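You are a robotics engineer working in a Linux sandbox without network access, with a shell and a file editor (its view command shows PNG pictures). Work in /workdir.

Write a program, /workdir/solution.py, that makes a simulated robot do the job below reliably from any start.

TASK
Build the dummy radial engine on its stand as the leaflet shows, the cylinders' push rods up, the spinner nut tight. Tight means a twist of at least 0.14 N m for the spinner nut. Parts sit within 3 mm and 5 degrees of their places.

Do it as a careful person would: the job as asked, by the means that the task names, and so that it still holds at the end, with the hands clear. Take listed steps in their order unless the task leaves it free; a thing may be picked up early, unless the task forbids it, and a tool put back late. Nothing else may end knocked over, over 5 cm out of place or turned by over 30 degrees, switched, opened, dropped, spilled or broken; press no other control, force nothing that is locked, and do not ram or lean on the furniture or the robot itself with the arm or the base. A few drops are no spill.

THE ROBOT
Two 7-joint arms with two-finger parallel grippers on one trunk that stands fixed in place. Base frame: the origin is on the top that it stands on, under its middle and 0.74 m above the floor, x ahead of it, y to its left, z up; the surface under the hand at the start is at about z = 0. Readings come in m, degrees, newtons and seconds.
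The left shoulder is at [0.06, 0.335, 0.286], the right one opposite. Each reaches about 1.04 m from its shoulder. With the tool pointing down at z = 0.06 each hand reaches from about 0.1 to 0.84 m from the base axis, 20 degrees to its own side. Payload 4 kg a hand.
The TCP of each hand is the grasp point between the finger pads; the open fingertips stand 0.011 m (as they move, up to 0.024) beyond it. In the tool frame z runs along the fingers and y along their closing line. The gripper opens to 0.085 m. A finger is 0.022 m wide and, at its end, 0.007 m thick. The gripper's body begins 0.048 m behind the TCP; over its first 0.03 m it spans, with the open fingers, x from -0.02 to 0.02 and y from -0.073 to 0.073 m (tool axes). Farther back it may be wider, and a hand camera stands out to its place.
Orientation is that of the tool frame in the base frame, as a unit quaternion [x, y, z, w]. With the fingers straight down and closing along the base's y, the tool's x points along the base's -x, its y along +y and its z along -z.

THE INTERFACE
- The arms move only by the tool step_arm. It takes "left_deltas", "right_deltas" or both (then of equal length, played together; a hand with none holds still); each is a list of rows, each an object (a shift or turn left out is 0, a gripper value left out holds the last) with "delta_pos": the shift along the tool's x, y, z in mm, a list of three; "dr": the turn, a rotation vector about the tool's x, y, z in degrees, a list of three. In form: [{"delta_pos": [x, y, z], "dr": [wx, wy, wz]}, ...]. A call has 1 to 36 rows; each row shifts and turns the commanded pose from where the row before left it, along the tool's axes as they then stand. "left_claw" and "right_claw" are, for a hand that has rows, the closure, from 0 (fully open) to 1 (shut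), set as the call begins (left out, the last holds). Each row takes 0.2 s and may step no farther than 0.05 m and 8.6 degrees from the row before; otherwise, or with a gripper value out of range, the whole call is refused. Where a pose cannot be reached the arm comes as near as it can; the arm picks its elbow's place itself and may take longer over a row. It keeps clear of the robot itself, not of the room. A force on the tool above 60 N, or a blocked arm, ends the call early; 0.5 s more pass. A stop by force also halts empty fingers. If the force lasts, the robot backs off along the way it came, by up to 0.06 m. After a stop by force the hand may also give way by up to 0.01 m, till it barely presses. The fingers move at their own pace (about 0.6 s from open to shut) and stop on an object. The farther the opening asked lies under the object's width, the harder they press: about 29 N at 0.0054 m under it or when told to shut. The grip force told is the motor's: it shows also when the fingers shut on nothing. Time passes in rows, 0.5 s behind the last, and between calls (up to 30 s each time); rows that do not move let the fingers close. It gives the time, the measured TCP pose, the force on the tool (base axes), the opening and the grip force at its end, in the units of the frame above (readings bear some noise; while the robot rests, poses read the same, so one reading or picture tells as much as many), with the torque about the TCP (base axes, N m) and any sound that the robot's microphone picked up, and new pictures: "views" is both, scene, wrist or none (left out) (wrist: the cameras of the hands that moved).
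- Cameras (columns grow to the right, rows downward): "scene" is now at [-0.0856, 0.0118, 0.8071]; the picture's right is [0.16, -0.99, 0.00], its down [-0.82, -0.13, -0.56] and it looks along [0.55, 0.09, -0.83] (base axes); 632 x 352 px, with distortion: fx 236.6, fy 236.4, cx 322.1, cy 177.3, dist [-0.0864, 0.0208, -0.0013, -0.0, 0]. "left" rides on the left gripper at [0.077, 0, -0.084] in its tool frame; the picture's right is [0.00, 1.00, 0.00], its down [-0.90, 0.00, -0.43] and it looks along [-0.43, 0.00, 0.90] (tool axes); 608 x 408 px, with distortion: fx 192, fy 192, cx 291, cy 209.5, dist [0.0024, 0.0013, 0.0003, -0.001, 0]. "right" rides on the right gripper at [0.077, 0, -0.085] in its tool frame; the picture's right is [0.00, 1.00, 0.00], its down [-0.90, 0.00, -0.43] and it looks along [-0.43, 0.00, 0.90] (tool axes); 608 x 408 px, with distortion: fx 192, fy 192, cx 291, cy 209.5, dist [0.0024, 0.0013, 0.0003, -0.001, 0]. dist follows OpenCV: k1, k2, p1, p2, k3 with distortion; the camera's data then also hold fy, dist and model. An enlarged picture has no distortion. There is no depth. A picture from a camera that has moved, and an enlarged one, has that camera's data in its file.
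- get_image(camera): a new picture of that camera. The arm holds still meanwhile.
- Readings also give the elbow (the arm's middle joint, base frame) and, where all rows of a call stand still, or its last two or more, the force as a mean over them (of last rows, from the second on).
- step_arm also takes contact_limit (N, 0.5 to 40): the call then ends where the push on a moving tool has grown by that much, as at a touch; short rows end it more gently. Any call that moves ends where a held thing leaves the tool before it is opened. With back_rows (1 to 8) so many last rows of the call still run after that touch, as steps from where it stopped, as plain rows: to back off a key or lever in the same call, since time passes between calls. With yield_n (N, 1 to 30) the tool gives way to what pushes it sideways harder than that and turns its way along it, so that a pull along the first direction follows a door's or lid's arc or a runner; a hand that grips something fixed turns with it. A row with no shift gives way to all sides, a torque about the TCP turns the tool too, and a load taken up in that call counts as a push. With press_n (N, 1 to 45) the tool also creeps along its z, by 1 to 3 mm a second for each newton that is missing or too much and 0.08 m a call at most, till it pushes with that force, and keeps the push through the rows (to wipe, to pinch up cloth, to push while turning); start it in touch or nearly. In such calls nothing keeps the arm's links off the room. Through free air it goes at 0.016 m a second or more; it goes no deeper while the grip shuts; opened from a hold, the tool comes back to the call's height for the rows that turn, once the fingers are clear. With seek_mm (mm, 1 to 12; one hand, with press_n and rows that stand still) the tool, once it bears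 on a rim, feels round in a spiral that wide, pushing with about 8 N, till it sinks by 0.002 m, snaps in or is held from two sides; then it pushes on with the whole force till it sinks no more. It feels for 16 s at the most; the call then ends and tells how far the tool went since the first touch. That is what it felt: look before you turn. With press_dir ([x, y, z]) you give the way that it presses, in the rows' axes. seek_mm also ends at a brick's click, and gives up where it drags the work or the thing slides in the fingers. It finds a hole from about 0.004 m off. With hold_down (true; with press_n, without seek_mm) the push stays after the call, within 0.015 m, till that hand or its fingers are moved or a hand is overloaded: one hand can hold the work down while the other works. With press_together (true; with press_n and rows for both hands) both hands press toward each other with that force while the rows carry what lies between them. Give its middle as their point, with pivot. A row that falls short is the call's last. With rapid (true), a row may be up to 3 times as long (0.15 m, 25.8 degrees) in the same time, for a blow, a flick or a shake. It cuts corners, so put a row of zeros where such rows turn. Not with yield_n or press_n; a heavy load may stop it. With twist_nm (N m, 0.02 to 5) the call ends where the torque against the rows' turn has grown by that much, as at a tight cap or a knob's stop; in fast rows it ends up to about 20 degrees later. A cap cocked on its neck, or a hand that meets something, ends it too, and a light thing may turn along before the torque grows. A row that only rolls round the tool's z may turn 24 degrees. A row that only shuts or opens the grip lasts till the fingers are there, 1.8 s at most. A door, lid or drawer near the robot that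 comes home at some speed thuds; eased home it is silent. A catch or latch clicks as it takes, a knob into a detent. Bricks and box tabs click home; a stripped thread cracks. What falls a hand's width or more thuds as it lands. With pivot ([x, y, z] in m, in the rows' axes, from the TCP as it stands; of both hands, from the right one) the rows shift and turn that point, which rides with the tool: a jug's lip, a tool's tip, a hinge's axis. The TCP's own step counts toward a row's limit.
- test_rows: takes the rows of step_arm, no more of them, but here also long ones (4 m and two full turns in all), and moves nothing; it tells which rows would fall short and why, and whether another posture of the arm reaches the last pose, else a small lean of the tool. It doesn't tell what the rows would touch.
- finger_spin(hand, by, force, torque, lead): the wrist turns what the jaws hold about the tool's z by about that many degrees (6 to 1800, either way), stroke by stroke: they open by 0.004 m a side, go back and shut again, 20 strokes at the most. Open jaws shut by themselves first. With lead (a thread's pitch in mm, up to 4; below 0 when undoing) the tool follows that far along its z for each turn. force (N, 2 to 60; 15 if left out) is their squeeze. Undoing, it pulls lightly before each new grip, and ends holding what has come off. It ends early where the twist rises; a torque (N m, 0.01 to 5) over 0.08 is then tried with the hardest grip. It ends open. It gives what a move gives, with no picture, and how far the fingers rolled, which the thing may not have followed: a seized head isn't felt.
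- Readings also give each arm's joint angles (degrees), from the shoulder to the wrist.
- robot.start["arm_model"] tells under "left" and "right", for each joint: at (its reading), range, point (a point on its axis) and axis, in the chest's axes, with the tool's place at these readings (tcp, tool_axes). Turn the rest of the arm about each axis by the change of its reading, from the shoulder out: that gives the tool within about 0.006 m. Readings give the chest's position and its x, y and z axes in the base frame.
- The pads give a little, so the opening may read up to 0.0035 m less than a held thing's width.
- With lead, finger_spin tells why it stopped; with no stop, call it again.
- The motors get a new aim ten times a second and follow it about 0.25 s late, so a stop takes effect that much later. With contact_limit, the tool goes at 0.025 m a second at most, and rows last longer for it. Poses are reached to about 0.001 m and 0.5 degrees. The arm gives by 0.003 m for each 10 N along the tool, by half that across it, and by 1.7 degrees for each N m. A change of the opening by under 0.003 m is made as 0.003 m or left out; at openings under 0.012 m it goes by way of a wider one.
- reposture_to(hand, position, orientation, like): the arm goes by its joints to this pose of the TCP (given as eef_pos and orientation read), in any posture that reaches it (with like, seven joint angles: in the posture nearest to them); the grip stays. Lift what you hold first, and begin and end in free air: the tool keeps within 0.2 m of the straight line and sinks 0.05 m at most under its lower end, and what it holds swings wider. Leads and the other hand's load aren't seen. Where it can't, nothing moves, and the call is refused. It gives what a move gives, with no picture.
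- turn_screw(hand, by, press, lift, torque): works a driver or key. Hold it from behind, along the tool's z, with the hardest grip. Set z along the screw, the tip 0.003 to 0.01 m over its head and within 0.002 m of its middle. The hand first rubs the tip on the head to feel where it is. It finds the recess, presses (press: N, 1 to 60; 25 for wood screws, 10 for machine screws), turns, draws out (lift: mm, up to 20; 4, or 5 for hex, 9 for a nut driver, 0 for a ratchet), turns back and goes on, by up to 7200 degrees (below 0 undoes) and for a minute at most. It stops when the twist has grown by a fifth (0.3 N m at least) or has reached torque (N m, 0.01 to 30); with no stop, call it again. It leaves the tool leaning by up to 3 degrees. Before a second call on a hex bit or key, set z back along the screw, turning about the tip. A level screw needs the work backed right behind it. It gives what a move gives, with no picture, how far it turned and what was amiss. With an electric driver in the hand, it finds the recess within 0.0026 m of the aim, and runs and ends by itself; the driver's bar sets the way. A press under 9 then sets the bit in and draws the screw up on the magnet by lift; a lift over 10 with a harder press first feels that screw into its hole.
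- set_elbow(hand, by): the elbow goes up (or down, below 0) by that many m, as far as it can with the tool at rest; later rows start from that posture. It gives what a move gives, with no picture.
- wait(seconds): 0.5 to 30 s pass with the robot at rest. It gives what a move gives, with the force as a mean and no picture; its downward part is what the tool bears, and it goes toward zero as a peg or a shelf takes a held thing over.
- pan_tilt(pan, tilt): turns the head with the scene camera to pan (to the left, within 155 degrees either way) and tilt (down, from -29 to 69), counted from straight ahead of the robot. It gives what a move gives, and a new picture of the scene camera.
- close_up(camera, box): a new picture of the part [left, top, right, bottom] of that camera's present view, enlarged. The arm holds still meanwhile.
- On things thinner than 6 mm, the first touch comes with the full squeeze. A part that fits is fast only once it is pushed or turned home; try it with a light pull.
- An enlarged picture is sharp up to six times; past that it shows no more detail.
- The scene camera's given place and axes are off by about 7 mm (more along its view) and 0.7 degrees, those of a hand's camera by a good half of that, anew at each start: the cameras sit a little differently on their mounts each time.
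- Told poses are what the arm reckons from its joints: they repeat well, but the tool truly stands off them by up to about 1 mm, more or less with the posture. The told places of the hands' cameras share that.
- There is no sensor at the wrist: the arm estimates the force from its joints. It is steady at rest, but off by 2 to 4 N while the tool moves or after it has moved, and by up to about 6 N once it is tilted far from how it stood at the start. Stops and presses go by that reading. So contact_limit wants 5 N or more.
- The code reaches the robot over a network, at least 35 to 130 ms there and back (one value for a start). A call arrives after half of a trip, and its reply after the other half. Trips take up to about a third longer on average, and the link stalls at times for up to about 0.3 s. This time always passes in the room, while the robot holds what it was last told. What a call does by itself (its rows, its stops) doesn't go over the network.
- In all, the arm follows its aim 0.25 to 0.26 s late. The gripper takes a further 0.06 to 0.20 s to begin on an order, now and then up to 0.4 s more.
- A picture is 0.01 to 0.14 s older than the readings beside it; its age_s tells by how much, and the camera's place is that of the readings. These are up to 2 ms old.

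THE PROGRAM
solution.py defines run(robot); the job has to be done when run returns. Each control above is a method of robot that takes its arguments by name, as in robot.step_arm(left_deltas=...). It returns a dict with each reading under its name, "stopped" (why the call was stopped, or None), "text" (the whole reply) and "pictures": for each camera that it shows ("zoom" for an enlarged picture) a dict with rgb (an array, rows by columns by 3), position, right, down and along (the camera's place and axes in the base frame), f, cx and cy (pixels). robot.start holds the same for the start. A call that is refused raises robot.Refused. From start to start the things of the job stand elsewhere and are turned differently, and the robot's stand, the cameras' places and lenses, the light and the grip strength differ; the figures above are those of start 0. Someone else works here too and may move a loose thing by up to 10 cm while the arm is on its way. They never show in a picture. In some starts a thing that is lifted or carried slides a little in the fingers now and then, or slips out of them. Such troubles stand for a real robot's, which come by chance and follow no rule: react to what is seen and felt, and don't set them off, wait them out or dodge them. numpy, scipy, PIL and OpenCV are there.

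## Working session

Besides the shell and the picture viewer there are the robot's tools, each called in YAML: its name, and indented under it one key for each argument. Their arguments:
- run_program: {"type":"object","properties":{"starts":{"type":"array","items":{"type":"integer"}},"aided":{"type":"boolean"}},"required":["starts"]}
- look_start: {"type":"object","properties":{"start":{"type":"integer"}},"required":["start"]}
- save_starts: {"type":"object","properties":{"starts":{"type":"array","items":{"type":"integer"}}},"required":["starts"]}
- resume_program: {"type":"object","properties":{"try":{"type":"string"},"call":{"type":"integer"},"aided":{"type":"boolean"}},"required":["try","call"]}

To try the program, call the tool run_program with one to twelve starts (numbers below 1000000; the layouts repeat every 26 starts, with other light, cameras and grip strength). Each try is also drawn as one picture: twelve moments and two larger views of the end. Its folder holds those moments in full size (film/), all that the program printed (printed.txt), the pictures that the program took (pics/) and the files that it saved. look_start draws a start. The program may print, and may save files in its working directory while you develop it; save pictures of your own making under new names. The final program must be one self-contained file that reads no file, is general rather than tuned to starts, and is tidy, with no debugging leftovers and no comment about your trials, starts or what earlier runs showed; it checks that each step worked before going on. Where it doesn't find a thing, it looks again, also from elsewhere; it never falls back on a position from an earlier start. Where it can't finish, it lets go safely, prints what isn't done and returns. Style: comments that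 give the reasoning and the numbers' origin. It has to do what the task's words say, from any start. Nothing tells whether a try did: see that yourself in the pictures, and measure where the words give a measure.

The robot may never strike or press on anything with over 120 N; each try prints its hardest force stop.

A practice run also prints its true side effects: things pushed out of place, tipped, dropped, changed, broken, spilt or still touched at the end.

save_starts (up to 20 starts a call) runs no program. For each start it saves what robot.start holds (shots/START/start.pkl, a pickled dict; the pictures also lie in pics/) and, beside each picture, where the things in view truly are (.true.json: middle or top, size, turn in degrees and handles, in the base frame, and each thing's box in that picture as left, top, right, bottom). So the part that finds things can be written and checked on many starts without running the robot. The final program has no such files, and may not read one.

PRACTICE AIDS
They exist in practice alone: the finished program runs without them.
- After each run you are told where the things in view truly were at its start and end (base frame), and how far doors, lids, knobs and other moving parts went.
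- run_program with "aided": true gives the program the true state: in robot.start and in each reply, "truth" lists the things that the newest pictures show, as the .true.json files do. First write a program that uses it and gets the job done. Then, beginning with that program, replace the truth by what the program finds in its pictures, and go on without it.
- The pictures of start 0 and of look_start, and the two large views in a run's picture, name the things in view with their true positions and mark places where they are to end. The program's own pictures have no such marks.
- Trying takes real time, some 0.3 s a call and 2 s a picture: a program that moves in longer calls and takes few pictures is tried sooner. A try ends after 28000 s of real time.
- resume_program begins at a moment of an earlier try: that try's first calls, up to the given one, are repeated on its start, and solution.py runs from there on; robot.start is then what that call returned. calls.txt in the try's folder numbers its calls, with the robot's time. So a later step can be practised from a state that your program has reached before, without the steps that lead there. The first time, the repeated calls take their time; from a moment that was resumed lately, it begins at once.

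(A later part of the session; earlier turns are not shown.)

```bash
        self.cell, self.room, self.bench = cell, cell.room, Bench(cell)
        self.planner = Planner(self.bench)
        self.builder = self.planner.builder
        self.calibrated = []

    def prepare(self):
        self.call_up(self.builder)
        self.look_from_above(self.room.stand[:3, 3])

    def call_up(self, arm):
        """Send the other arm out of the way; calibrate this one's camera before its first work."""
        for other in self.cell.arms:
            if other is not arm:
                other.park()
        if arm in self.calibrated:
            return
        local = inv(self.room.stand)
        engine = Shape([apply(local @ pose, solid) for shape, pose in self.bench.engine() for solid in shape.solids],
                       spacing=2.5 * MM)
        if arm is self.builder:
            stand = arm.calibrate(engine, self.room.stand)
            # The stand's middle line runs through the slot that points at the wall.
            self.room.stand = min((stand @ about('z', k * 360 / 7) for k in range(7)),
                                  key=lambda pose: heading_change(pose, self.room.table @ about('z', 90)))
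        else:
            with suppress(Setback):         # fetching gets by with the camera's told place
                arm.calibrate(engine, self.room.stand)
        self.calibrated.append(arm)

    # ---- finding

    def look_from_above(self, place):
        arm = self.builder
        self.call_up(arm)
        poses = [arm.pose_to_see(place * [1, 1, 0], distance, turn, lean) for distance, lean in
                 ((0.48, 25), (0.48, 5), (0.5, 45), (0.55, -15)) for turn in
                 sorted(range(0, 360, 30), key=lambda turn: -about('z', turn)[:3, 0] @ arm.pose[:3, 0])]
        pose = next((pose for pose in poses if len(arm.postures_for([pose]))), None)
        if pose is not None:
            arm.travel([pose])
            if not self.bench.things and not self.bench.fitted:
                self.bench.refine_leaflet(arm.look())
            self.bench.survey(arm, self.room.stand[:3, 3], 0.62)

    def look_with_head(self):
        for arm in self.cell.arms:
            arm.park()
        self.cell.head.turn(heading(self.room.stand[:3, 3] + [0.16, 0, 0]), 62)
        self.bench.survey(self.cell.head, self.room.stand[:3, 3], 0.62)

    def candidates(self, kind):
        """The known parts of a kind, and again after each further look for one."""
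        stand = self.room.stand[:3, 3]
        places = [stand + self.room.table[:3, :3] @ [x, y, 0] for x, y in
                  ((0.3, -0.1), (-0.3, -0.1), (0, -0.2), (0.4, 0.25), (-0.4, 0.25))]
        for look in [lambda: None, partial(self.look_from_above, stand), self.look_with_head,
                     *(partial(self.look_from_above, place) for place in places)]:
            look()
            yield [thing for thing in self.bench.things if thing.kind is kind]

    def choose(self, kind):
        for things in self.candidates(kind):
            if plan := self.planner.plan(things):
                return plan
        raise Unfinished(f'no {kind.name} can be found and reached')

    # ---- picking up and setting down

    def approach(self, kind):
        """Bring a hand over a part, and look again from there, till plan and sight agree."""
        plan = self.choose(kind)
        for _ in range(6):
            arm, thing = plan.arm, plan.thing
            log_plan(plan)  # DEV
            self.call_up(arm)
            arm.set_fingers(plan.grasp.span + plan.play)
            arm.travel(plan.way)
            self.bench.things.remove(thing)
            self.bench.survey(arm, thing.middle, 0.14)
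            seen = [new for new in self.bench.things if new.kind is kind and norm(new.middle - thing.middle) < 0.03]
            plan = self.planner.plan(seen)
            if plan and plan.arm is arm and arm.is_near(plan.way[0]) and arm.can_glide(plan.way):
                return plan
            plan = plan or self.choose(kind)
        raise Setback(f'the {kind.name} cannot be made out from close by')

    def pick_up(self, plan):
        arm, thing, (_, tool, lifted) = plan.arm, plan.thing, plan.way
        if abs(arm.opening - plan.grasp.span - plan.play) > 3 * MM:
            arm.set_fingers(plan.grasp.span + plan.play)
        self.bench.things.remove(thing)         # whatever happens now, it has to be looked for anew
        arm.glide(tool @ shift(z=-0.04))
        if not arm.glide(tool, contact_limit=7) and norm((arm.aim - tool)[:3, 3]) > 2 * MM:
            raise Setback(f'the fingers met something beside the {thing.kind.name}')
        arm.set_fingers(0)
        st(arm, 'shut')  # DEV
        if abs(arm.opening - plan.grasp.span) > 4 * MM:
            raise Setback(f'the fingers missed the {thing.kind.name}')
        arm.load, arm.held, arm.grasp = thing.kind, inv(plan.grasp.tool), plan.grasp
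        arm.glide(lifted)

    def measure_load(self, arm):
        """Find the part's pose in the fingers. They centre it, but it may sit off along them."""
        kind, shape = arm.load, arm.load.shape
        view = arm.look(apply(arm.aim @ arm.held, shape.middle), 0.15 if kind is CYLINDER else 0.11)
        expected, axes = view.tool @ arm.held, about('z', heading(view.tool[:3, 1]) - 90)
        leeway = (1, 0.3, 0.3, 0.2, 1 if kind in (CYLINDER, PROPELLER) else 0.3,
                  {CYLINDER: 0.5, PROPELLER: 2}.get(kind, 0))
        fits = []
        for along in np.array([0, 1.5, -1.5, 3, -3]) * MM:
            pose, share = view.refine(shape, frame(along * axes[:3, 0]) @ expected, leeway, axes, (8, 5, 3, 3))
            off = norm((pose - expected)[:3, 3]) / MM
            fits += [(merit + share - 0.02 * off, pose) for merit, _ in view.search(shape, [pose], 0)]
        merit, pose = max(fits, key=lambda fit: fit[0])
        log_held(arm, view, expected, pose, merit)  # DEV
        arm.held = inv(view.tool) @ pose

    def let_go(self, arm, play=8 * MM):
        arm.load = None
        arm.set_fingers(arm.grasp.span + play)
        arm.glide(arm.aim @ shift(z=-0.07))

    def set_down(self, arm):
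        """Put the load upright on a free spot."""
        kind, grasp = arm.load, arm.grasp
        found = self.planner.way_to_spot(arm, Thing(kind, arm.aim @ arm.held), grasp.rest, inv(arm.held), grasp.span,
                                         self.bench.obstacles())
        if found is None:
            raise Setback(f'there is no place to put the {kind.name} down')
        pose, way = found
        arm.travel(way)
        arm.glide(shift(z=0.015) @ way[1])
        self.measure_load(arm)
        arm.glide(shift(z=0.006) @ pose @ inv(arm.held), contact_limit=7)
        arm.glide(shift(z=-2 * MM) @ pose @ inv(arm.held), contact_limit=5)
        st(arm, 'set down')  # DEV
        if self.height_over(arm, pose) > 8 * MM:
            raise Setback(f'something lies where the {kind.name} was to be put down')
        self.bench.things.append(Thing(kind, pose, 2))
        self.let_go(arm, 12 * MM)

    # ---- fitting

    @staticmethod
    def height_over(arm, seat):
        return (arm.pose @ arm.held - seat)[2, 3]

    def slide_into_slot(self, arm, seat):
        """The flanges leave 0.6 mm on each side of the wall, so they go in one after the other.

        The larger, outer one passes the wall's top with room to spare and is then drawn against
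        the wall, which puts the inner one clear of it.
        """
        for out, up in np.array([(1.5, 26), (1.5, 22), (-0.5, 22), (-0.5, 17), (0, 3), (0, -2)]) * MM:
            arm.glide(seat @ shift(out, 0, up) @ inv(arm.held), contact_limit=8)
            if self.height_over(arm, seat) > max(up, 2 * MM) + 2 * MM:
                return False
        return True

    def lower_onto_shaft(self, arm, seat):
        """The shaft's tip guides a hole that is within 1 mm; beyond that the hand feels for it."""
        kind = arm.load
        on_tip = SHAFT_TOP - kind.seat
        # The fingertips reach below the thin washer, so it is let go a little above its seat.
        # The nut comes to rest on the thread, 5 mm under the tip.
        end = {WASHER: 5 * MM, NUT: on_tip - 8 * MM}.get(kind, -2 * MM)
        arm.glide(shift(z=on_tip + 4 * MM) @ seat @ inv(arm.held))
        arm.glide(shift(z=end) @ seat @ inv(arm.held), contact_limit=6 if kind is NUT else 8)
        entry = (COVER.shape.top + COVER.seat - RING.seat) if kind is RING else on_tip      # the ring meets the cover's boss
        if self.height_over(arm, seat) > entry - 2.5 * MM:
            st(arm, 'rim')  # DEV
            arm.press_down([{'delta_pos': [0, 0, 0]}] * 3, 9, seek_mm=4)
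            log('seek', self.cell.reading['text'][:300])  # DEV
        if self.height_over(arm, seat) > entry - 2.5 * MM:
            return False
        for _ in range(2 * (kind is not NUT)):          # friction on the shaft may pass for the seat
            if (height := self.height_over(arm, seat)) > end + 4 * MM:
                arm.glide(shift(z=end - height) @ arm.aim, contact_limit=8)
        return True

    def screw_down(self, arm, seat):
        """Start the nut under a light push, run it down, and prove it tight with a second try."""
        for _ in range(NUT_START // 50):
            arm.press_down([{'dr': [0, 0, 10]}] * 5, 5)
        arm.load, firm = None, 0
        for _ in range(8):
            arm.command('finger_spin', None, hand=arm.side, by=1080, force=15, torque=NUT_TORQUE, lead=NUT_PITCH)
            reply = self.cell.reading
            log('spin', round(self.height_over(arm, seat) / MM, 1), reply['stopped'], reply.get('fingers rolled'))  # DEV
            if reply['stopped'] and 'twist' not in reply['stopped']:
                break
            firm = firm + 1 if reply['stopped'] else 0
            if firm >= 2 and abs(reply['fingers rolled']) < 15:
                return True
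        return False

    def is_seated(self, arm, part):
        shape = part.kind.shape
        view = arm.look(part.middle, 0.15)
        view.screens += self.bench.engine()
        pose, share = view.refine(shape, part.pose, (1, 1, 1, 1, 1, 2))
        log_fitted(view, part, pose, share)  # DEV
        return share > 0.45 and norm((pose - part.pose)[:3, 3]) < 2.5 * MM and heading_change(pose, part.pose) < 4

    def fit(self, arm):
        kind = arm.load
        found = self.planner.way_to_seat(kind, inv(arm.held), arm.grasp.span, self.bench.obstacles())
        if found is None:
            raise Setback(f'the {kind.name} cannot be brought to its place as it is held')
        seat, way = found
        arm.travel(way)
        entry = 28 * MM if kind is CYLINDER else SHAFT_TOP - kind.seat + 8 * MM
        for _ in range(3):
            arm.glide(shift(z=entry) @ seat @ inv(arm.held))
            self.measure_load(arm)
            went_in = self.slide_into_slot(arm, seat) if kind is CYLINDER else self.lower_onto_shaft(arm, seat)
            log('depth', fmt(inv(seat) @ arm.pose @ arm.held), arm.force, went_in)  # DEV
            if went_in:
                break
            arm.rise(entry - self.height_over(arm, seat))
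        else:
            raise Setback(f'the {kind.name} does not go on')
        tight = kind is not NUT or self.screw_down(arm, seat)
        self.let_go(arm)
        part = Thing(kind, seat)
        if not (self.is_seated(arm, part) and tight):
            raise Unfinished(f'the {kind.name} is not home')
        self.bench.fitted.append(part)
        if kind is PROPELLER:
            self.room.posts.append((0.118, 0.125))
        arm.rise(max(0.0, CARRY_HEIGHT + 0.01 - arm.aim[2, 3]))

    # ---- the whole

    def recover(self):
        """After a setback: get the hands up, and put down what they still hold."""
        for arm in self.cell.arms:
            arm.aim = arm.pose
            if arm.load is None and arm.aim[2, 3] < 0.2 and arm.opening < 0.07:
                arm.set_fingers(arm.opening + 8 * MM)
            if arm.aim[2, 3] < 0.2:
                arm.rise(min(0.1, 0.2 - arm.aim[2, 3]))
            if arm.load:
                self.set_down(arm)

    def mount(self, kind):
        """One step of the leaflet, with up to eight tries."""
        for _ in range(8):
            try:
                self.recover() if self.upset else None
                self.upset = False
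                plan = self.approach(kind)
                self.pick_up(plan)
                if not plan.fetch:
                    return self.fit(plan.arm)
                self.set_down(plan.arm)
            except Setback as setback:
                print(f'Setback: {setback}.')
                self.upset = True
        raise Unfinished(f'the {kind.name} could not be fitted')

    def build(self):
        self.upset = False
        self.prepare()
        for kind in STEPS:
            self.mount(kind)

    def withdraw(self):
        with suppress(Setback):
            self.recover()
        for arm in self.cell.arms:
            with suppress(Setback):
                arm.park()


def run(robot):
    cell = Cell(robot)
    try:
        cell.room = survey_room(cell, [View(cell.head.lens)] + [cell.head.turn(pan, 62) for pan in (-40, 40)])
    except Setback as setback:
        print(f'Nothing is done: {setback}.')
        return
    job = Job(cell)
    try:
        job.build()
        print('The engine is built and its nut is tight.')
    except (Setback, Unfinished) as trouble:
        left = ', '.join(kind.name for kind in STEPS[len(job.bench.fitted):])
        print(f'Not finished: {trouble}. Still to be fitted: {left}.')
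    job.withdraw()
E
python - <<'E'
p='/workdir/src/a_head.py'; s=open(p).read()
s=s.replace("from functools import cache, cached_property","from contextlib import suppress\nfrom functools import cache, cached_property, partial")
s=s.replace('''    """A step did not work; it may be tried again."""
''','''    """A step did not work; it may be tried again."""


class Unfinished(Exception):
    """The job cannot go on."""
''')
open(p,'w').write(s)
p='/workdir/src/d_arm.py'; s=open(p).read()
s=s.replace('''        self.held = None                # and its pose in the tool frame
''','''        self.held = None                # its pose in the tool frame
        self.grasp = None               # and how it was taken
''')
open(p,'w').write(s)
p='/workdir/dev_common.py'; s=open(p).read()
s=s.replace("def log(*a): print(*a)\n","def log(*a): print(f'{NOW[0]:.0f}', *a, file=open('log.txt', 'a'))\nNOW = [0]; TRUTH = []\n")
s=s.replace("print(f'{tag} t={r[\"t\"]:.0f} z=","log(f'{tag} z=")
s+='''
SHARES = []
def log_share(s): SHARES.append(float(round(s, 2)))
def log_bias(arm, view): pass
def truth_near(kind, p):
    c = [t for t in TRUTH if kind is None or NAMES.get(t['name']) is kind]
    if not c: return ''
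    t = min(c, key=lambda t: norm(np.array(t['centre']) - p))
    return f"truth {t['name'][:8]} d={((p - t['centre']) / MM).round(1)} yaw {t['yaw']} tilt {t['tilt']}"
def log_survey(bench, view, open_table, queue):
    im = view.rgb[..., ::-1].copy(); im[~open_table] //= 2
    for t in bench.things:
        for u in view.expected_edges(t.kind.shape, t.pose)[1][::3]: cv2.circle(im, tuple(np.clip(u, -999, 999).round().astype(int)), 0, (255, 255, 0), -1)
    for p, s in queue: cv2.circle(im, tuple(view.project(p).round().astype(int)), int(s * view.scale(p) / 2) + 3, (0, 255, 255), 1)
    COUNT[0] += 1; cv2.imwrite(f'v{COUNT[0]:03d}_survey.jpg', im); log('survey', COUNT[0], len(queue))
def log_found(view, blob, thing):
    keep('found', thing.kind.name if thing else None, view, thing.pose if thing else None, blob=cv2.imencode('.png', blob.astype(np.uint8))[1], truth=list(TRUTH))
    log('found', COUNT[0], thing and f'{thing.kind.name} {thing.middle.round(3)} yaw {heading(thing.pose[:3, 0]):.0f} up {thing.pose[2,2]:.1f} m {thing.merit:.2f}', RIVALS, thing and truth_near(None, thing.middle))
def log_plan(p): log('PLAN', p.thing.kind.name, p.arm.side, p.thing.middle.round(3), 'turn', p.grasp.turn, 'lean', p.grasp.lean, 'play', p.play, 'fetch' * p.fetch)
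def log_held(arm, view, expected, pose, merit):
    keep('held', arm.load.name, view, expected, truth=list(TRUTH), fit=pose)
    log('held', COUNT[0], arm.load.name, round(merit, 2), fmt(inv(view.tool @ frame(arm.held[:3, 3])) @ pose @ frame(rotation=arm.held[:3, :3].T)), f'w={arm.opening/MM:.1f}', truth_near(arm.load, apply(pose, arm.load.shape.middle)))
def log_fitted(view, part, pose, share):
    show(view, [(part.kind.shape, pose)], 'fitted', 1)
    log('FITTED', COUNT[0], part.kind.name, round(share, 2), fmt(inv(part.pose) @ pose), truth_near(part.kind, part.middle))
_call = Cell.call
def call(self, tool, **a):
    r = _call(self, tool, **a); NOW[0] = r.get('t', NOW[0])
    if r.get('truth') and r.get('pictures'): TRUTH[:] = r['truth']['things'] if isinstance(r['truth'], dict) else r['truth']
    if r.get('stopped') and 'contact_limit' not in a or 'sound' in r and r['sound']: log('!', tool, r.get('stopped'), r.get('sound'))
    return r
Cell.call = call
_print = print
def print(*a, **k):
    if 'file' not in k and 'NOW' in globals() and NOW[0]: log('PRINT', *a)
    _print(*a, **k)
'''
open(p,'w').write(s)
E
cat > build.sh <<'E'
#!/bin/bash
# usage: build.sh            -> dev build (logs)
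#        build.sh hook.py    -> dev build + hook
#        build.sh final      -> final
cat src/*.py dev_common.py > sol.py
if [ "$1" = final ]; then cat src/*.py | grep -v '# DEV$' > solution.py; else cat src/*.py dev_common.py $1 > solution.py; fi
E
cat > t_plan.py <<'E'
import pickle, time, sys
from sol import *
import sol; sol.log=lambda *a:None
def setup(k):
    class R:
        Refused=ValueError
        start=pickle.load(open(f'shots/{k}/start.pkl','rb'))
    cell=Cell(R); cell.room=survey_room(cell,[View(R.start['pictures']['scene'])])
    things,lf=true_things(k); cell.room.leaflet=frame(np.r_[lf['centre'][:2],0])@about('z',lf['yaw']+180)@shift(y=.0965)
    for arm in cell.arms:
        def tt(goals,arm=arm):
            cell.reading[arm.side+'_joint angles']=np.degrees(goals[0]); T=arm.chain.forward(goals[:1])[0][0]
            cell.reading[arm.side+'_eef_pos']=T[:3,3]; cell.reading[arm.side+'_orientation']=Rotation.from_matrix(T[:3,:3]).as_quat(); arm.aim=T
        arm.travel_to=tt; arm.park(); cell.reading[arm.side+'_gripper_width']=.04
    b=Bench(cell); b.things=things
    for t in things:
        t.merit=2
        if t.kind is WASHER: b.peg=[(PEG,frame(t.pose[:3,3]*[1,1,0]))]
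    return cell,b,Planner(b)
if __name__=='__main__':
  for k in map(int,sys.argv[1:]):
    cell,b,pl=setup(k); out=[]; t0=time.time(); tm=0
    for kind in STEPS:
        for n in range(4):
            t=time.time(); p=pl.plan([x for x in b.things if x.kind is kind]); tm=max(tm,time.time()-t)
            if p is None: out.append(f'NONE:{kind.name}{[x.middle.round(2).tolist()[:2] for x in b.things if x.kind is kind]}'); break
            g=p.grasp; pts=b.obstacles(but=p.thing)
            if p.fetch or g.lean or p.play<.01: out.append(f"{kind.name[:4]}{'' if p.arm is pl.builder else '(H)'}{g.lean:+d}{'F'*p.fetch}{'!'*(p.play<.01)}")
            if not p.fetch:
                b.things.remove(p.thing); b.fitted.append(Thing(kind,pl.way_to_seat(kind,g.tool,g.span,pts)[0])); break
            p.thing.pose=pl.way_to_spot(p.arm,p.thing,g.rest,g.tool,g.span,pts)[0]
        if kind is PROPELLER: cell.room.posts.append((0.118, 0.125))
    print(k,' '.join(out),f'[{time.time()-t0:.0f}s max {tm:.0f}]',flush=True)
E
./build.sh && (export OMP_NUM_THREADS=1; timeout 570 python t_plan.py $(seq 0 2 25) > tmp/p0.txt 2>&1 & timeout 570 python t_plan.py $(seq 1 2 25) > tmp/p1.txt 2>&1; wait; sort -n tmp/p0.txt tmp/p1.txt)
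```

```text
0 cyli+15F driv+15 prop+15! spin+45F [5s max 1]
1 cyli+15 cyli+30F cyli+15F cove+15 driv+15 wash+30 NONE:spinner nut[[0.61, 0.4]] [9s max 1]
2 cyli+0F NONE:cylinder[[0.37, 0.11]] igni+15 spin+45F [7s max 1]
3 cyli-15 cyli-30 cove+15 igni+30 NONE:propeller[[0.43, 0.28]] wash+15 spin+45F [8s max 1]
4 cyli+15 cyli-15 cove+15 igni-30 driv+30 NONE:propeller[[0.36, 0.27]] wash+30 NONE:spinner nut[[0.29, 0.18]] [9s max 2]
5 cyli-15 igni+15 driv+15 prop(H)+15F! wash+45 spin+45F [9s max 2]
6 cyli+0! cyli+15 cyli+15F cove+15 wash+45 NONE:spinner nut[[0.15, 0.14]] [8s max 2]
7 cyli+15F cyli+45F cove+15 igni+45 driv+15 NONE:propeller[[0.29, 0.17]] wash+15 NONE:spinner nut[[0.35, 0.36]] [9s max 2]
8 cyli+15 cyli+0F cove+15 igni+30 prop+15 wash+30 NONE:spinner nut[[0.29, 0.13]] [10s max 2]
9 cyli-15 cove+15 igni+30 prop(H)+0F wash+45 NONE:spinner nut[[0.15, 0.14]] [10s max 2]
10 cyli+15 NONE:cylinder[[0.76, 0.02]] cove+15 igni+30 wash+30 NONE:spinner nut[[0.29, 0.05]] [11s max 2]
11 cyli+15 NONE:cylinder[[0.45, 0.33]] cove+15 igni+15 prop+15 wash+45 NONE:spinner nut[[0.44, 0.39]] [9s max 2]
12 cyli+15 cyli-15 cyli-15 cyli-45 cyli+0F cyli+30F cove+15 NONE:drive hub[[0.43, -0.09]] NONE:spinner nut[[0.37, -0.29]] [10s max 1]
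13 cyli(H)+0F cyli+30F cyli+0F cyli+15F cyli+45F igni+30 driv+15 NONE:spinner nut[[0.8, -0.12]] [16s max 4]
14 cyli-15 cyli-15 cove+30 igni+15 wash+15 NONE:spinner nut[[0.29, 0.16]] [6s max 1]
15 cyli+30F cove+15 driv+15 NONE:propeller[[0.49, 0.3]] spin+45F [7s max 1]
16 cyli+15 cyli+0F cyli+30F driv-30 wash+30 NONE:spinner nut[[0.3, 0.18]] [9s max 2]
17 cyli+15 cyli-30 cyli+0F cyli+30F spin+45F [11s max 2]
18 cyli+15 cyli-15 cyli+15F driv+15 NONE:propeller[[0.46, 0.32]] wash+15 spin+45F [7s max 1]
19 cyli-15 cyli-30 cyli-45 cyli+0F cyli+30F cyli(H)+0F cyli(H)+30F cove+15 igni+15 NONE:propeller[[0.47, -0.36]] NONE:spinner nut[[0.67, -0.13]] [22s max 5]
20 cyli+15 cyli+0! cyli(H)+0F cyli-45 cyli(H)+0F igni+15 NONE:spinner nut[[0.71, -0.08]] [10s max 3]
21 cyli-30 cyli+0F cove+15 driv+45 wash+30 spin+45F [10s max 2]
22 cyli+0F cove+15 igni+30 driv+15 prop+15 wash+30 NONE:spinner nut[[0.28, 0.08]] [9s max 2]
23 cyli+0F igni+30 driv+15 wash+15 NONE:spinner nut[[0.27, 0.16]] [7s max 1]
24 cyli-15 cyli-30 cyli+0F cove+15 igni+30 driv+15 spin+45F [8s max 1]
25 cyli+15 cyli+30F igni+30 wash+15 NONE:spinner nut[[0.21, 0.37]] [6s max 1]
```

```bash
cd /workdir && ls && wc -l src/*.py && cat build.sh && cat src/a_head.py src/b_shapes.py
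```

```text
build.sh
dev_a.py
dev_b.py
dev_c.py
dev_common.py
dev_d.py
dims.py
kin.py
lib0.py
mont.py
ov.py
pics
pt.py
runs
shapes0.py
shots
sol.py
solution.py
src
start0
t_held.py
t_id.py
t_kin.py
t_mount.py
t_nut.py
t_plan.py
t_room.py
tmp
vis0.py
   95 src/a_head.py
  230 src/b_shapes.py
  218 src/c_view.py
  322 src/d_arm.py
   98 src/e_cell.py
  225 src/f_survey.py
  163 src/g_plan.py
  300 src/h_job.py
 1651 total
#!/bin/bash
# usage: build.sh            -> dev build (logs)
#        build.sh hook.py    -> dev build + hook
#        build.sh final      -> final
cat src/*.py dev_common.py > sol.py
if [ "$1" = final ]; then cat src/*.py | grep -v '# DEV$' > solution.py; else cat src/*.py dev_common.py $1 > solution.py; fi
"""Build the dummy radial engine on its stand.

The leaflet's order: seven cylinders into the crankcase's slots (push rods up), then the cover,
the ignition ring, the drive hub, the propeller, the washer and the spinner nut.

The head camera finds the stand, the table, the leaflet and the wall behind it. A hand camera is
calibrated on the stand, and every part is found, measured in the fingers and checked in its place
by fitting a model of its edges to close-ups. Long moves are planned in joint space, since the
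robot keeps clear of itself but not of the room.

Lengths are in m and poses are 4 x 4 matrices in the base frame, unless a comment says otherwise.
"""
from contextlib import suppress
from functools import cache, cached_property, partial

import cv2
import numpy as np
from numpy.linalg import inv, norm
from scipy.optimize import least_squares
from scipy.spatial import ConvexHull, KDTree
from scipy.spatial.transform import Rotation

MM = 1e-3
DEG = np.pi / 180
UP = np.array([0.0, 0.0, 1.0])


class Setback(Exception):
    """A step did not work; it may be tried again."""


class Unfinished(Exception):
    """The job cannot go on."""


# ---------------------------------------------------------------- poses

def frame(position=(0, 0, 0), rotation=np.eye(3)):
    pose = np.eye(4)
    pose[:3, :3], pose[:3, 3] = rotation, position
    return pose


def shift(x=0.0, y=0.0, z=0.0):
    return frame((x, y, z))


def about(axis, degrees):
    return frame(rotation=Rotation.from_euler(axis, degrees, degrees=True).as_matrix())


def nudge(step):
    """The pose of a shift (first three numbers) and a rotation vector (last three)."""
    return frame(step[:3], Rotation.from_rotvec(step[3:]).as_matrix())


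def step_of(pose):
    """The inverse of nudge."""
    return np.r_[pose[:3, 3], Rotation.from_matrix(pose[:3, :3]).as_rotvec()]


def between(start, end, stride, degrees):
    """Even steps along the straight way from one pose to another, the last being the end."""
    step = step_of(inv(start) @ end)
    count = int(max(norm(step[:3]) / stride, norm(step[3:]) / (degrees * DEG))) + 1
    return [start @ nudge(step * (k + 1) / count) for k in range(count)]


def apply(pose, points):
    return np.asarray(points) @ pose[:3, :3].T + pose[:3, 3]


def heading(vector):
    return np.degrees(np.arctan2(vector[1], vector[0]))


def heading_change(a, b):
    """The angle between two poses' turns, in degrees."""
    return norm(step_of(inv(a) @ b)[3:]) / DEG


def angle_between(a, b):
    return np.degrees(np.arctan2(norm(np.cross(a, b)), a @ b))


def off_segment(points, a, b):
    """Distance of points from the segment a-b; all three broadcast."""
    along = b - a
    share = ((points - a) * along).sum(-1) / np.maximum((along * along).sum(-1), 1e-12)
    return norm(points - a - np.clip(share, 0, 1)[..., None] * along, axis=-1)


FINGERS_DOWN = about('x', 180)      # the tool's z down, its x (the camera's side) along x
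ON_ITS_SIDE = about('y', 90)        # lays a z axis along x


# ---------------------------------------------------------------- models of the things
# All sizes are in mm and were measured by triangulation from close-ups of the kit.

def box(xs, ys, zs):
    return np.array([[x, y, z] for x in xs for y in ys for z in zs]) * MM


def lathe(*profile, sides=40):
    """Corners of a body of revolution about z, from (radius, height) pairs."""
    a = np.arange(sides) * 2 * np.pi / sides
    return np.vstack([np.column_stack([r * np.cos(a), r * np.sin(a), np.full(sides, z)])
                      for r, z in profile]) * MM


def rounded_box(xs, ys, zs, radius):
    ball = lathe(*[(radius * np.cos(a), radius * np.sin(a)) for a in np.linspace(-90, 90, 9) * DEG],
                 sides=16)
    core = box(*[(low + radius, high - radius) for low, high in (xs, ys, zs)])
    return (core[:, None] + ball).reshape(-1, 3)


class Shape:
    """Convex solids and the edges that a camera can see on them.

    rims are further circles about z as (radius, height, +1 or -1 for the side they face): the
    mouths of holes and seams, which convex solids cannot have.
    """

    def __init__(self, solids, rims=(), spacing=1.5 * MM):
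        self.hulls, self.rims, self.spacing = [ConvexHull(corners) for corners in solids], rims, spacing
        self.solids = [hull.points[hull.vertices] for hull in self.hulls]
        # The sides of each solid's bounding box count as faces too: that keeps gap() tight at sharp edges.
        sides = np.vstack([np.eye(3), -np.eye(3)])
        boxes = [np.column_stack([sides, -(solid @ sides.T).max(0)]) for solid in self.solids]
        self.planes = [np.unique(np.vstack([hull.equations, bounds]).round(6), axis=0)
                       for hull, bounds in zip(self.hulls, boxes)]
        corners = np.vstack(self.solids)
        self.middle, self.top = (corners.min(0) + corners.max(0)) / 2, corners[:, 2].max()
        self.radius = norm(corners - self.middle, axis=1).max()

    @cached_property
    def edges(self):
        """Points along all edges, their tangents and the normals of the two faces that meet there."""
        rows = [self._edges_of(k, hull) for k, hull in enumerate(self.hulls)]
        for radius, height, side in self.rims:
            rim = lathe((radius, height), sides=max(24, int(2 * np.pi * radius * MM / self.spacing)))
            tangent = np.cross(UP, rim) / (radius * MM)
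            rows.append(np.hstack([rim, tangent, np.tile(side * UP, (len(rim), 1)), 0 * rim]))
        return np.split(np.vstack(rows), 4, axis=1)

    @cached_property
    def cloud(self):
        """Points all over the shape, about 3 mm apart."""
        points = self.edges[0]
        return points[np.unique((points / (3 * MM)).round(), axis=0, return_index=True)[1]]

    def _edges_of(self, index, hull):
        rows, normals = [], hull.equations[:, :3]
        for i, (triangle, neighbours) in enumerate(zip(hull.simplices, hull.neighbors)):
            for corner, j in enumerate(neighbours):
                if i < j and normals[i] @ normals[j] < 0.9999:
                    a, b = hull.points[np.delete(triangle, corner)]
                    count = max(1, round(norm(b - a) / self.spacing))
                    rest = np.r_[(b - a) / norm(b - a), normals[i], normals[j]]
                    rows += [np.r_[a + (b - a) * (k + 0.5) / count, rest] for k in range(count)]
        rows = np.array(rows)
        for k, planes in enumerate(self.planes):
            if k != index:
                rows = rows[(rows[:, :3] @ planes[:, :3].T + planes[:, 3]).max(1) > 0.02 * MM]
        return rows

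    def hides(self, eye, points):
        """Which points this shape hides from the eye (both in the shape's frame)."""
        rays = points - eye
        end = 1 - 0.3 * MM / norm(rays, axis=1)
        hidden = np.zeros(len(points), bool)
        for planes in self.planes:
            rate = rays @ planes[:, :3].T + 1e-12
            at = -(planes[:, :3] @ eye + planes[:, 3] + 0.03 * MM) / rate
            enter, leave = np.where(rate < 0, at, 0).max(1), np.where(rate > 0, at, 1).min(1)
            hidden |= enter < np.minimum(leave, end)
        return hidden

    def edges_seen(self, eye):
        """Points and tangents of the outline and of the creases (over 30 degrees) in sight."""
        points, tangents, face_a, face_b = self.edges
        front_a, front_b = (((eye - points) * face).sum(1) > 0 for face in (face_a, face_b))
        crease = (face_a * face_b).sum(1) < 0.85
        index = np.flatnonzero((front_a != front_b) | (front_a & crease))
        index = index[~self.hides(eye, points[index])]
        return points[index], tangents[index]

    def gap(self, points):
        """A lower bound of the points' distance from the shape; negative inside it."""
        return np.min([(points @ planes[:, :3].T + planes[:, 3]).max(-1) for planes in self.planes], axis=0)


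def fingertip(opening):
    """How far the fingertips stand beyond the TCP; they swing on links 57.5 mm long."""
    return np.sqrt((57.5 * MM) ** 2 - (opening / 2 - 5.7 * MM) ** 2) - 33 * MM


def hand_shape(opening, camera=True):
    """Both fingers, the gripper's body and its camera, in the tool frame."""
    half, tip = opening / 2 / MM, fingertip(opening) / MM
    finger = np.vstack([box((-x, x), (half, half + thick), (z,)) for x, thick, z in
                        ((11, 8, tip), (11, 13, tip - 4), (20, 32, tip - 45), (20, 36, -48))])
    solids = [finger, finger * [1, -1, 1], box((-22, 22), (-73, 73), (-48, -200))]
    return Shape(solids + [box((-45, 100), (-55, 55), (-75, -200))] * camera)


def stand_shape():
    """Origin on the shaft's axis at the red plate's top, x through the middle of a slot.

    The crankcase is a heptagonal wall from 30 to 35 mm out and 24.5 mm high. Its slots are
    14.7 mm wide, chamfered at the mouth, and end 6 mm over the plate.
    """
    mitre = np.tan(np.pi / 7)
    solids = [lathe((92, -4), (92, 0), sides=96), lathe((4, 0), (4, 91.8), (3, 96), sides=24)]
    for k in range(7):
        for side in (1, -1):
            post = [[r, side * t, z] for r in (30, 35.1) for t, z in
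                    ((7.35, 0), (7.35, 23.15), (8.7, 24.5), (r * mitre, 24.5), (r * mitre, 0))]
            solids.append(apply(about('z', k * 360 / 7), np.array(post) * MM))
        solids.append(apply(about('z', k * 360 / 7), box((30, 35.1), (-7.35, 7.35), (0, 6))))
    return Shape(solids, spacing=2.5 * MM)


def cylinder_shape():
    """Origin in the neck between the two flanges, x toward the head, the push rods on top."""
    rod = apply(ON_ITS_SIDE, lathe((1, 0), sides=12))
    solids = [box((-5.55, -3.15), (-9.9, 9.9), (-9.7, 9.7)),
              box((3.2, 5.75), (-12.85, 12.85), (-12.7, 12.7)),
              apply(ON_ITS_SIDE, lathe((7, -3.15), (7, 3.2), sides=24)),
              apply(ON_ITS_SIDE, lathe((12.6, 5.75), (12.6, 46.5), sides=24))]
    for side in (1, -1):
        solids.append(rounded_box((44.75, 57.65), (2.8, 11.15), (5.4, 18.1), 2.5) * [1, side, 1])
        ends = np.array([[8.7, side * 4.2, 14.2], [44.75, side * 6.6, 15.3]]) * MM
        solids.append(np.vstack([rod + end for end in ends]))
    return Shape(solids)


def disc(radius, height, chamfer):
    return lathe((radius - chamfer, 0), (radius, chamfer), (radius, height - chamfer),
                 (radius - chamfer, height))


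def disc_shape(radius, height, chamfer, bore=4.2):
    return Shape([disc(radius, height, chamfer)], [(bore, height, 1), (bore, 0, -1)])


def ring_shape():
    """Put together from wedges, so that the table shows through it."""
    profile = (16.5, 0), (21, 0), (23, 2), (23, 8), (21, 10), (16.5, 10), (15.4, 8.9), (15.4, 1.1)
    corners = lathe(*profile, sides=24).reshape(len(profile), 24, 3)
    return Shape([corners[:, [k - 1, k]].reshape(-1, 3) for k in range(24)])


def cover_shape():
    return Shape([lathe((34.5, 0), (34.5, 4), sides=64), lathe((28.4, 4), (24, 14)),
                  lathe((15, 14), (15, 28.8), (13.8, 30))], [(4.2, 30, 1), (4.2, 0, -1)])


def propeller_shape():
    """The hub, and the blades along x as flat outlines at half its height."""
    outline = ((12, 5.5), (45, 11.5), (65, 12), (90, 9), (108, 5), (114, 1))
    blade = np.array([[r, side * half, z] for r, half in outline
                      for side in (1, -1) for z in (5.9, 6.1)]) * MM
    return Shape([disc(12, 12, 0.4), blade, blade * [-1, 1, 1]], [(4.2, 12, 1), (4.2, 0, -1)])


def nut_shape():
    """A fluted collar 15 mm high under a dome."""
    profile = ((13, 0), (13, 15), (12.4, 19.5), (10.4, 25), (7.6, 29), (4, 31.8), (1, 33))
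    return Shape([lathe(*profile, sides=32)], [(4.2, 0, -1), (13.1, 15, 1), (13.1, 15, -1)])


class Kind:
    """One kind of part.

    rests: the poses in which it lies on the table, the usual ones first; usual: how many those are.
    grips: ways to hold it, best first, as (a point on the tool's axis, the heading of the
        fingers' closing line, their span), all in the part's frame.
    floor: how low the fingertips may reach beside it while it is upright.
    seat: its height over the plate on the finished engine.
    """

    def __init__(self, name, shape, colour, rests, grips, floor, seat, usual=1):
        self.name, self.shape, self.colour, self.rests, self.usual = name, shape, colour, rests, usual
        self.grips = [(np.array(point) * MM, turn, span * MM) for point, turn, span in grips]
        self.floor, self.seat = floor * MM, seat * MM
        # Spheres that enclose it; a long part takes a row of small ones.
        self.balls = ([(shape.middle, shape.radius)] if shape.radius < 0.05 else
                      [(shape.middle + [x, 0, 0], 0.022) for x in np.linspace(-0.1, 0.1, 7)])


def resting(height, rotation=np.eye(4)):
    return shift(z=height * MM) @ rotation


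def all_round(height, span):
    return [((0, 0, height), turn, span) for turn in range(0, 360, 15)]


FLAT = resting(0)
CYLINDER = Kind('cylinder', cylinder_shape(), 'grey', floor=-8, seat=13.6,
                rests=[resting(12.8), resting(12.9, about('x', 90)), resting(12.9, about('x', -90)),
                       resting(12.5, about('x', 180) @ about('y', 6)), resting(5.5, about('y', -90))],
                grips=[((x, 0, 0), turn, 25.5) for x in (24, 31, 17) for turn in (0, 180)]
                + [((26, 0, 5), turn, 63.2) for turn in (90, 270)])
COVER = Kind('cover', cover_shape(), 'grey', [FLAT, resting(30, about('x', 180))], all_round(30, 30), 17, 24.5)
RING = Kind('ignition ring', ring_shape(), 'gold', [FLAT], all_round(16, 46), 2, 38.5)
HUB = Kind('drive hub', disc_shape(13, 12, 0.4), 'grey', [FLAT, resting(13, ON_ITS_SIDE)],
           all_round(15, 26), 2, 54.5)
PROPELLER = Kind('propeller', propeller_shape(), 'wood', [FLAT], all_round(16, 24)[::12], 2, 66.5)
WASHER = Kind('washer', disc_shape(12, 4, 0.4), 'blue', [resting(14), FLAT], all_round(11, 24), -3.5, 78.5, usual=2)
NUT = Kind('spinner nut', nut_shape(), 'grey', [resting(13, ON_ITS_SIDE), FLAT], all_round(14, 26), 3, 82.5, usual=2)
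KINDS = (CYLINDER, COVER, RING, HUB, PROPELLER, WASHER, NUT)

STAND = stand_shape()
PLATE_HEIGHT, PLATE_RADIUS = 43 * MM, 92 * MM
WALL_TOP, SHAFT_TOP = 24.5 * MM, 96 * MM

FOOT = Shape([lathe((96, -43), (96, -4))])          # encloses the square board under the plate
PEG = Shape([lathe((36, 0), (36, 5)), lathe((9, 5), (9, 14), (4, 22))])        # the washer's holder

# The leaflet is an A3 board that leans back on a prop; its origin is the middle of its lower edge and it faces +y.
LEAFLET = Shape([np.array([[x, y, z] for x in (-210, 210) for y, z in section]) * MM for section in
                 (((0, 0), (-151, 267), (-5, 0)), ((0, 0), (-103, 182), (-193, 0)))], spacing=10 * MM)
```

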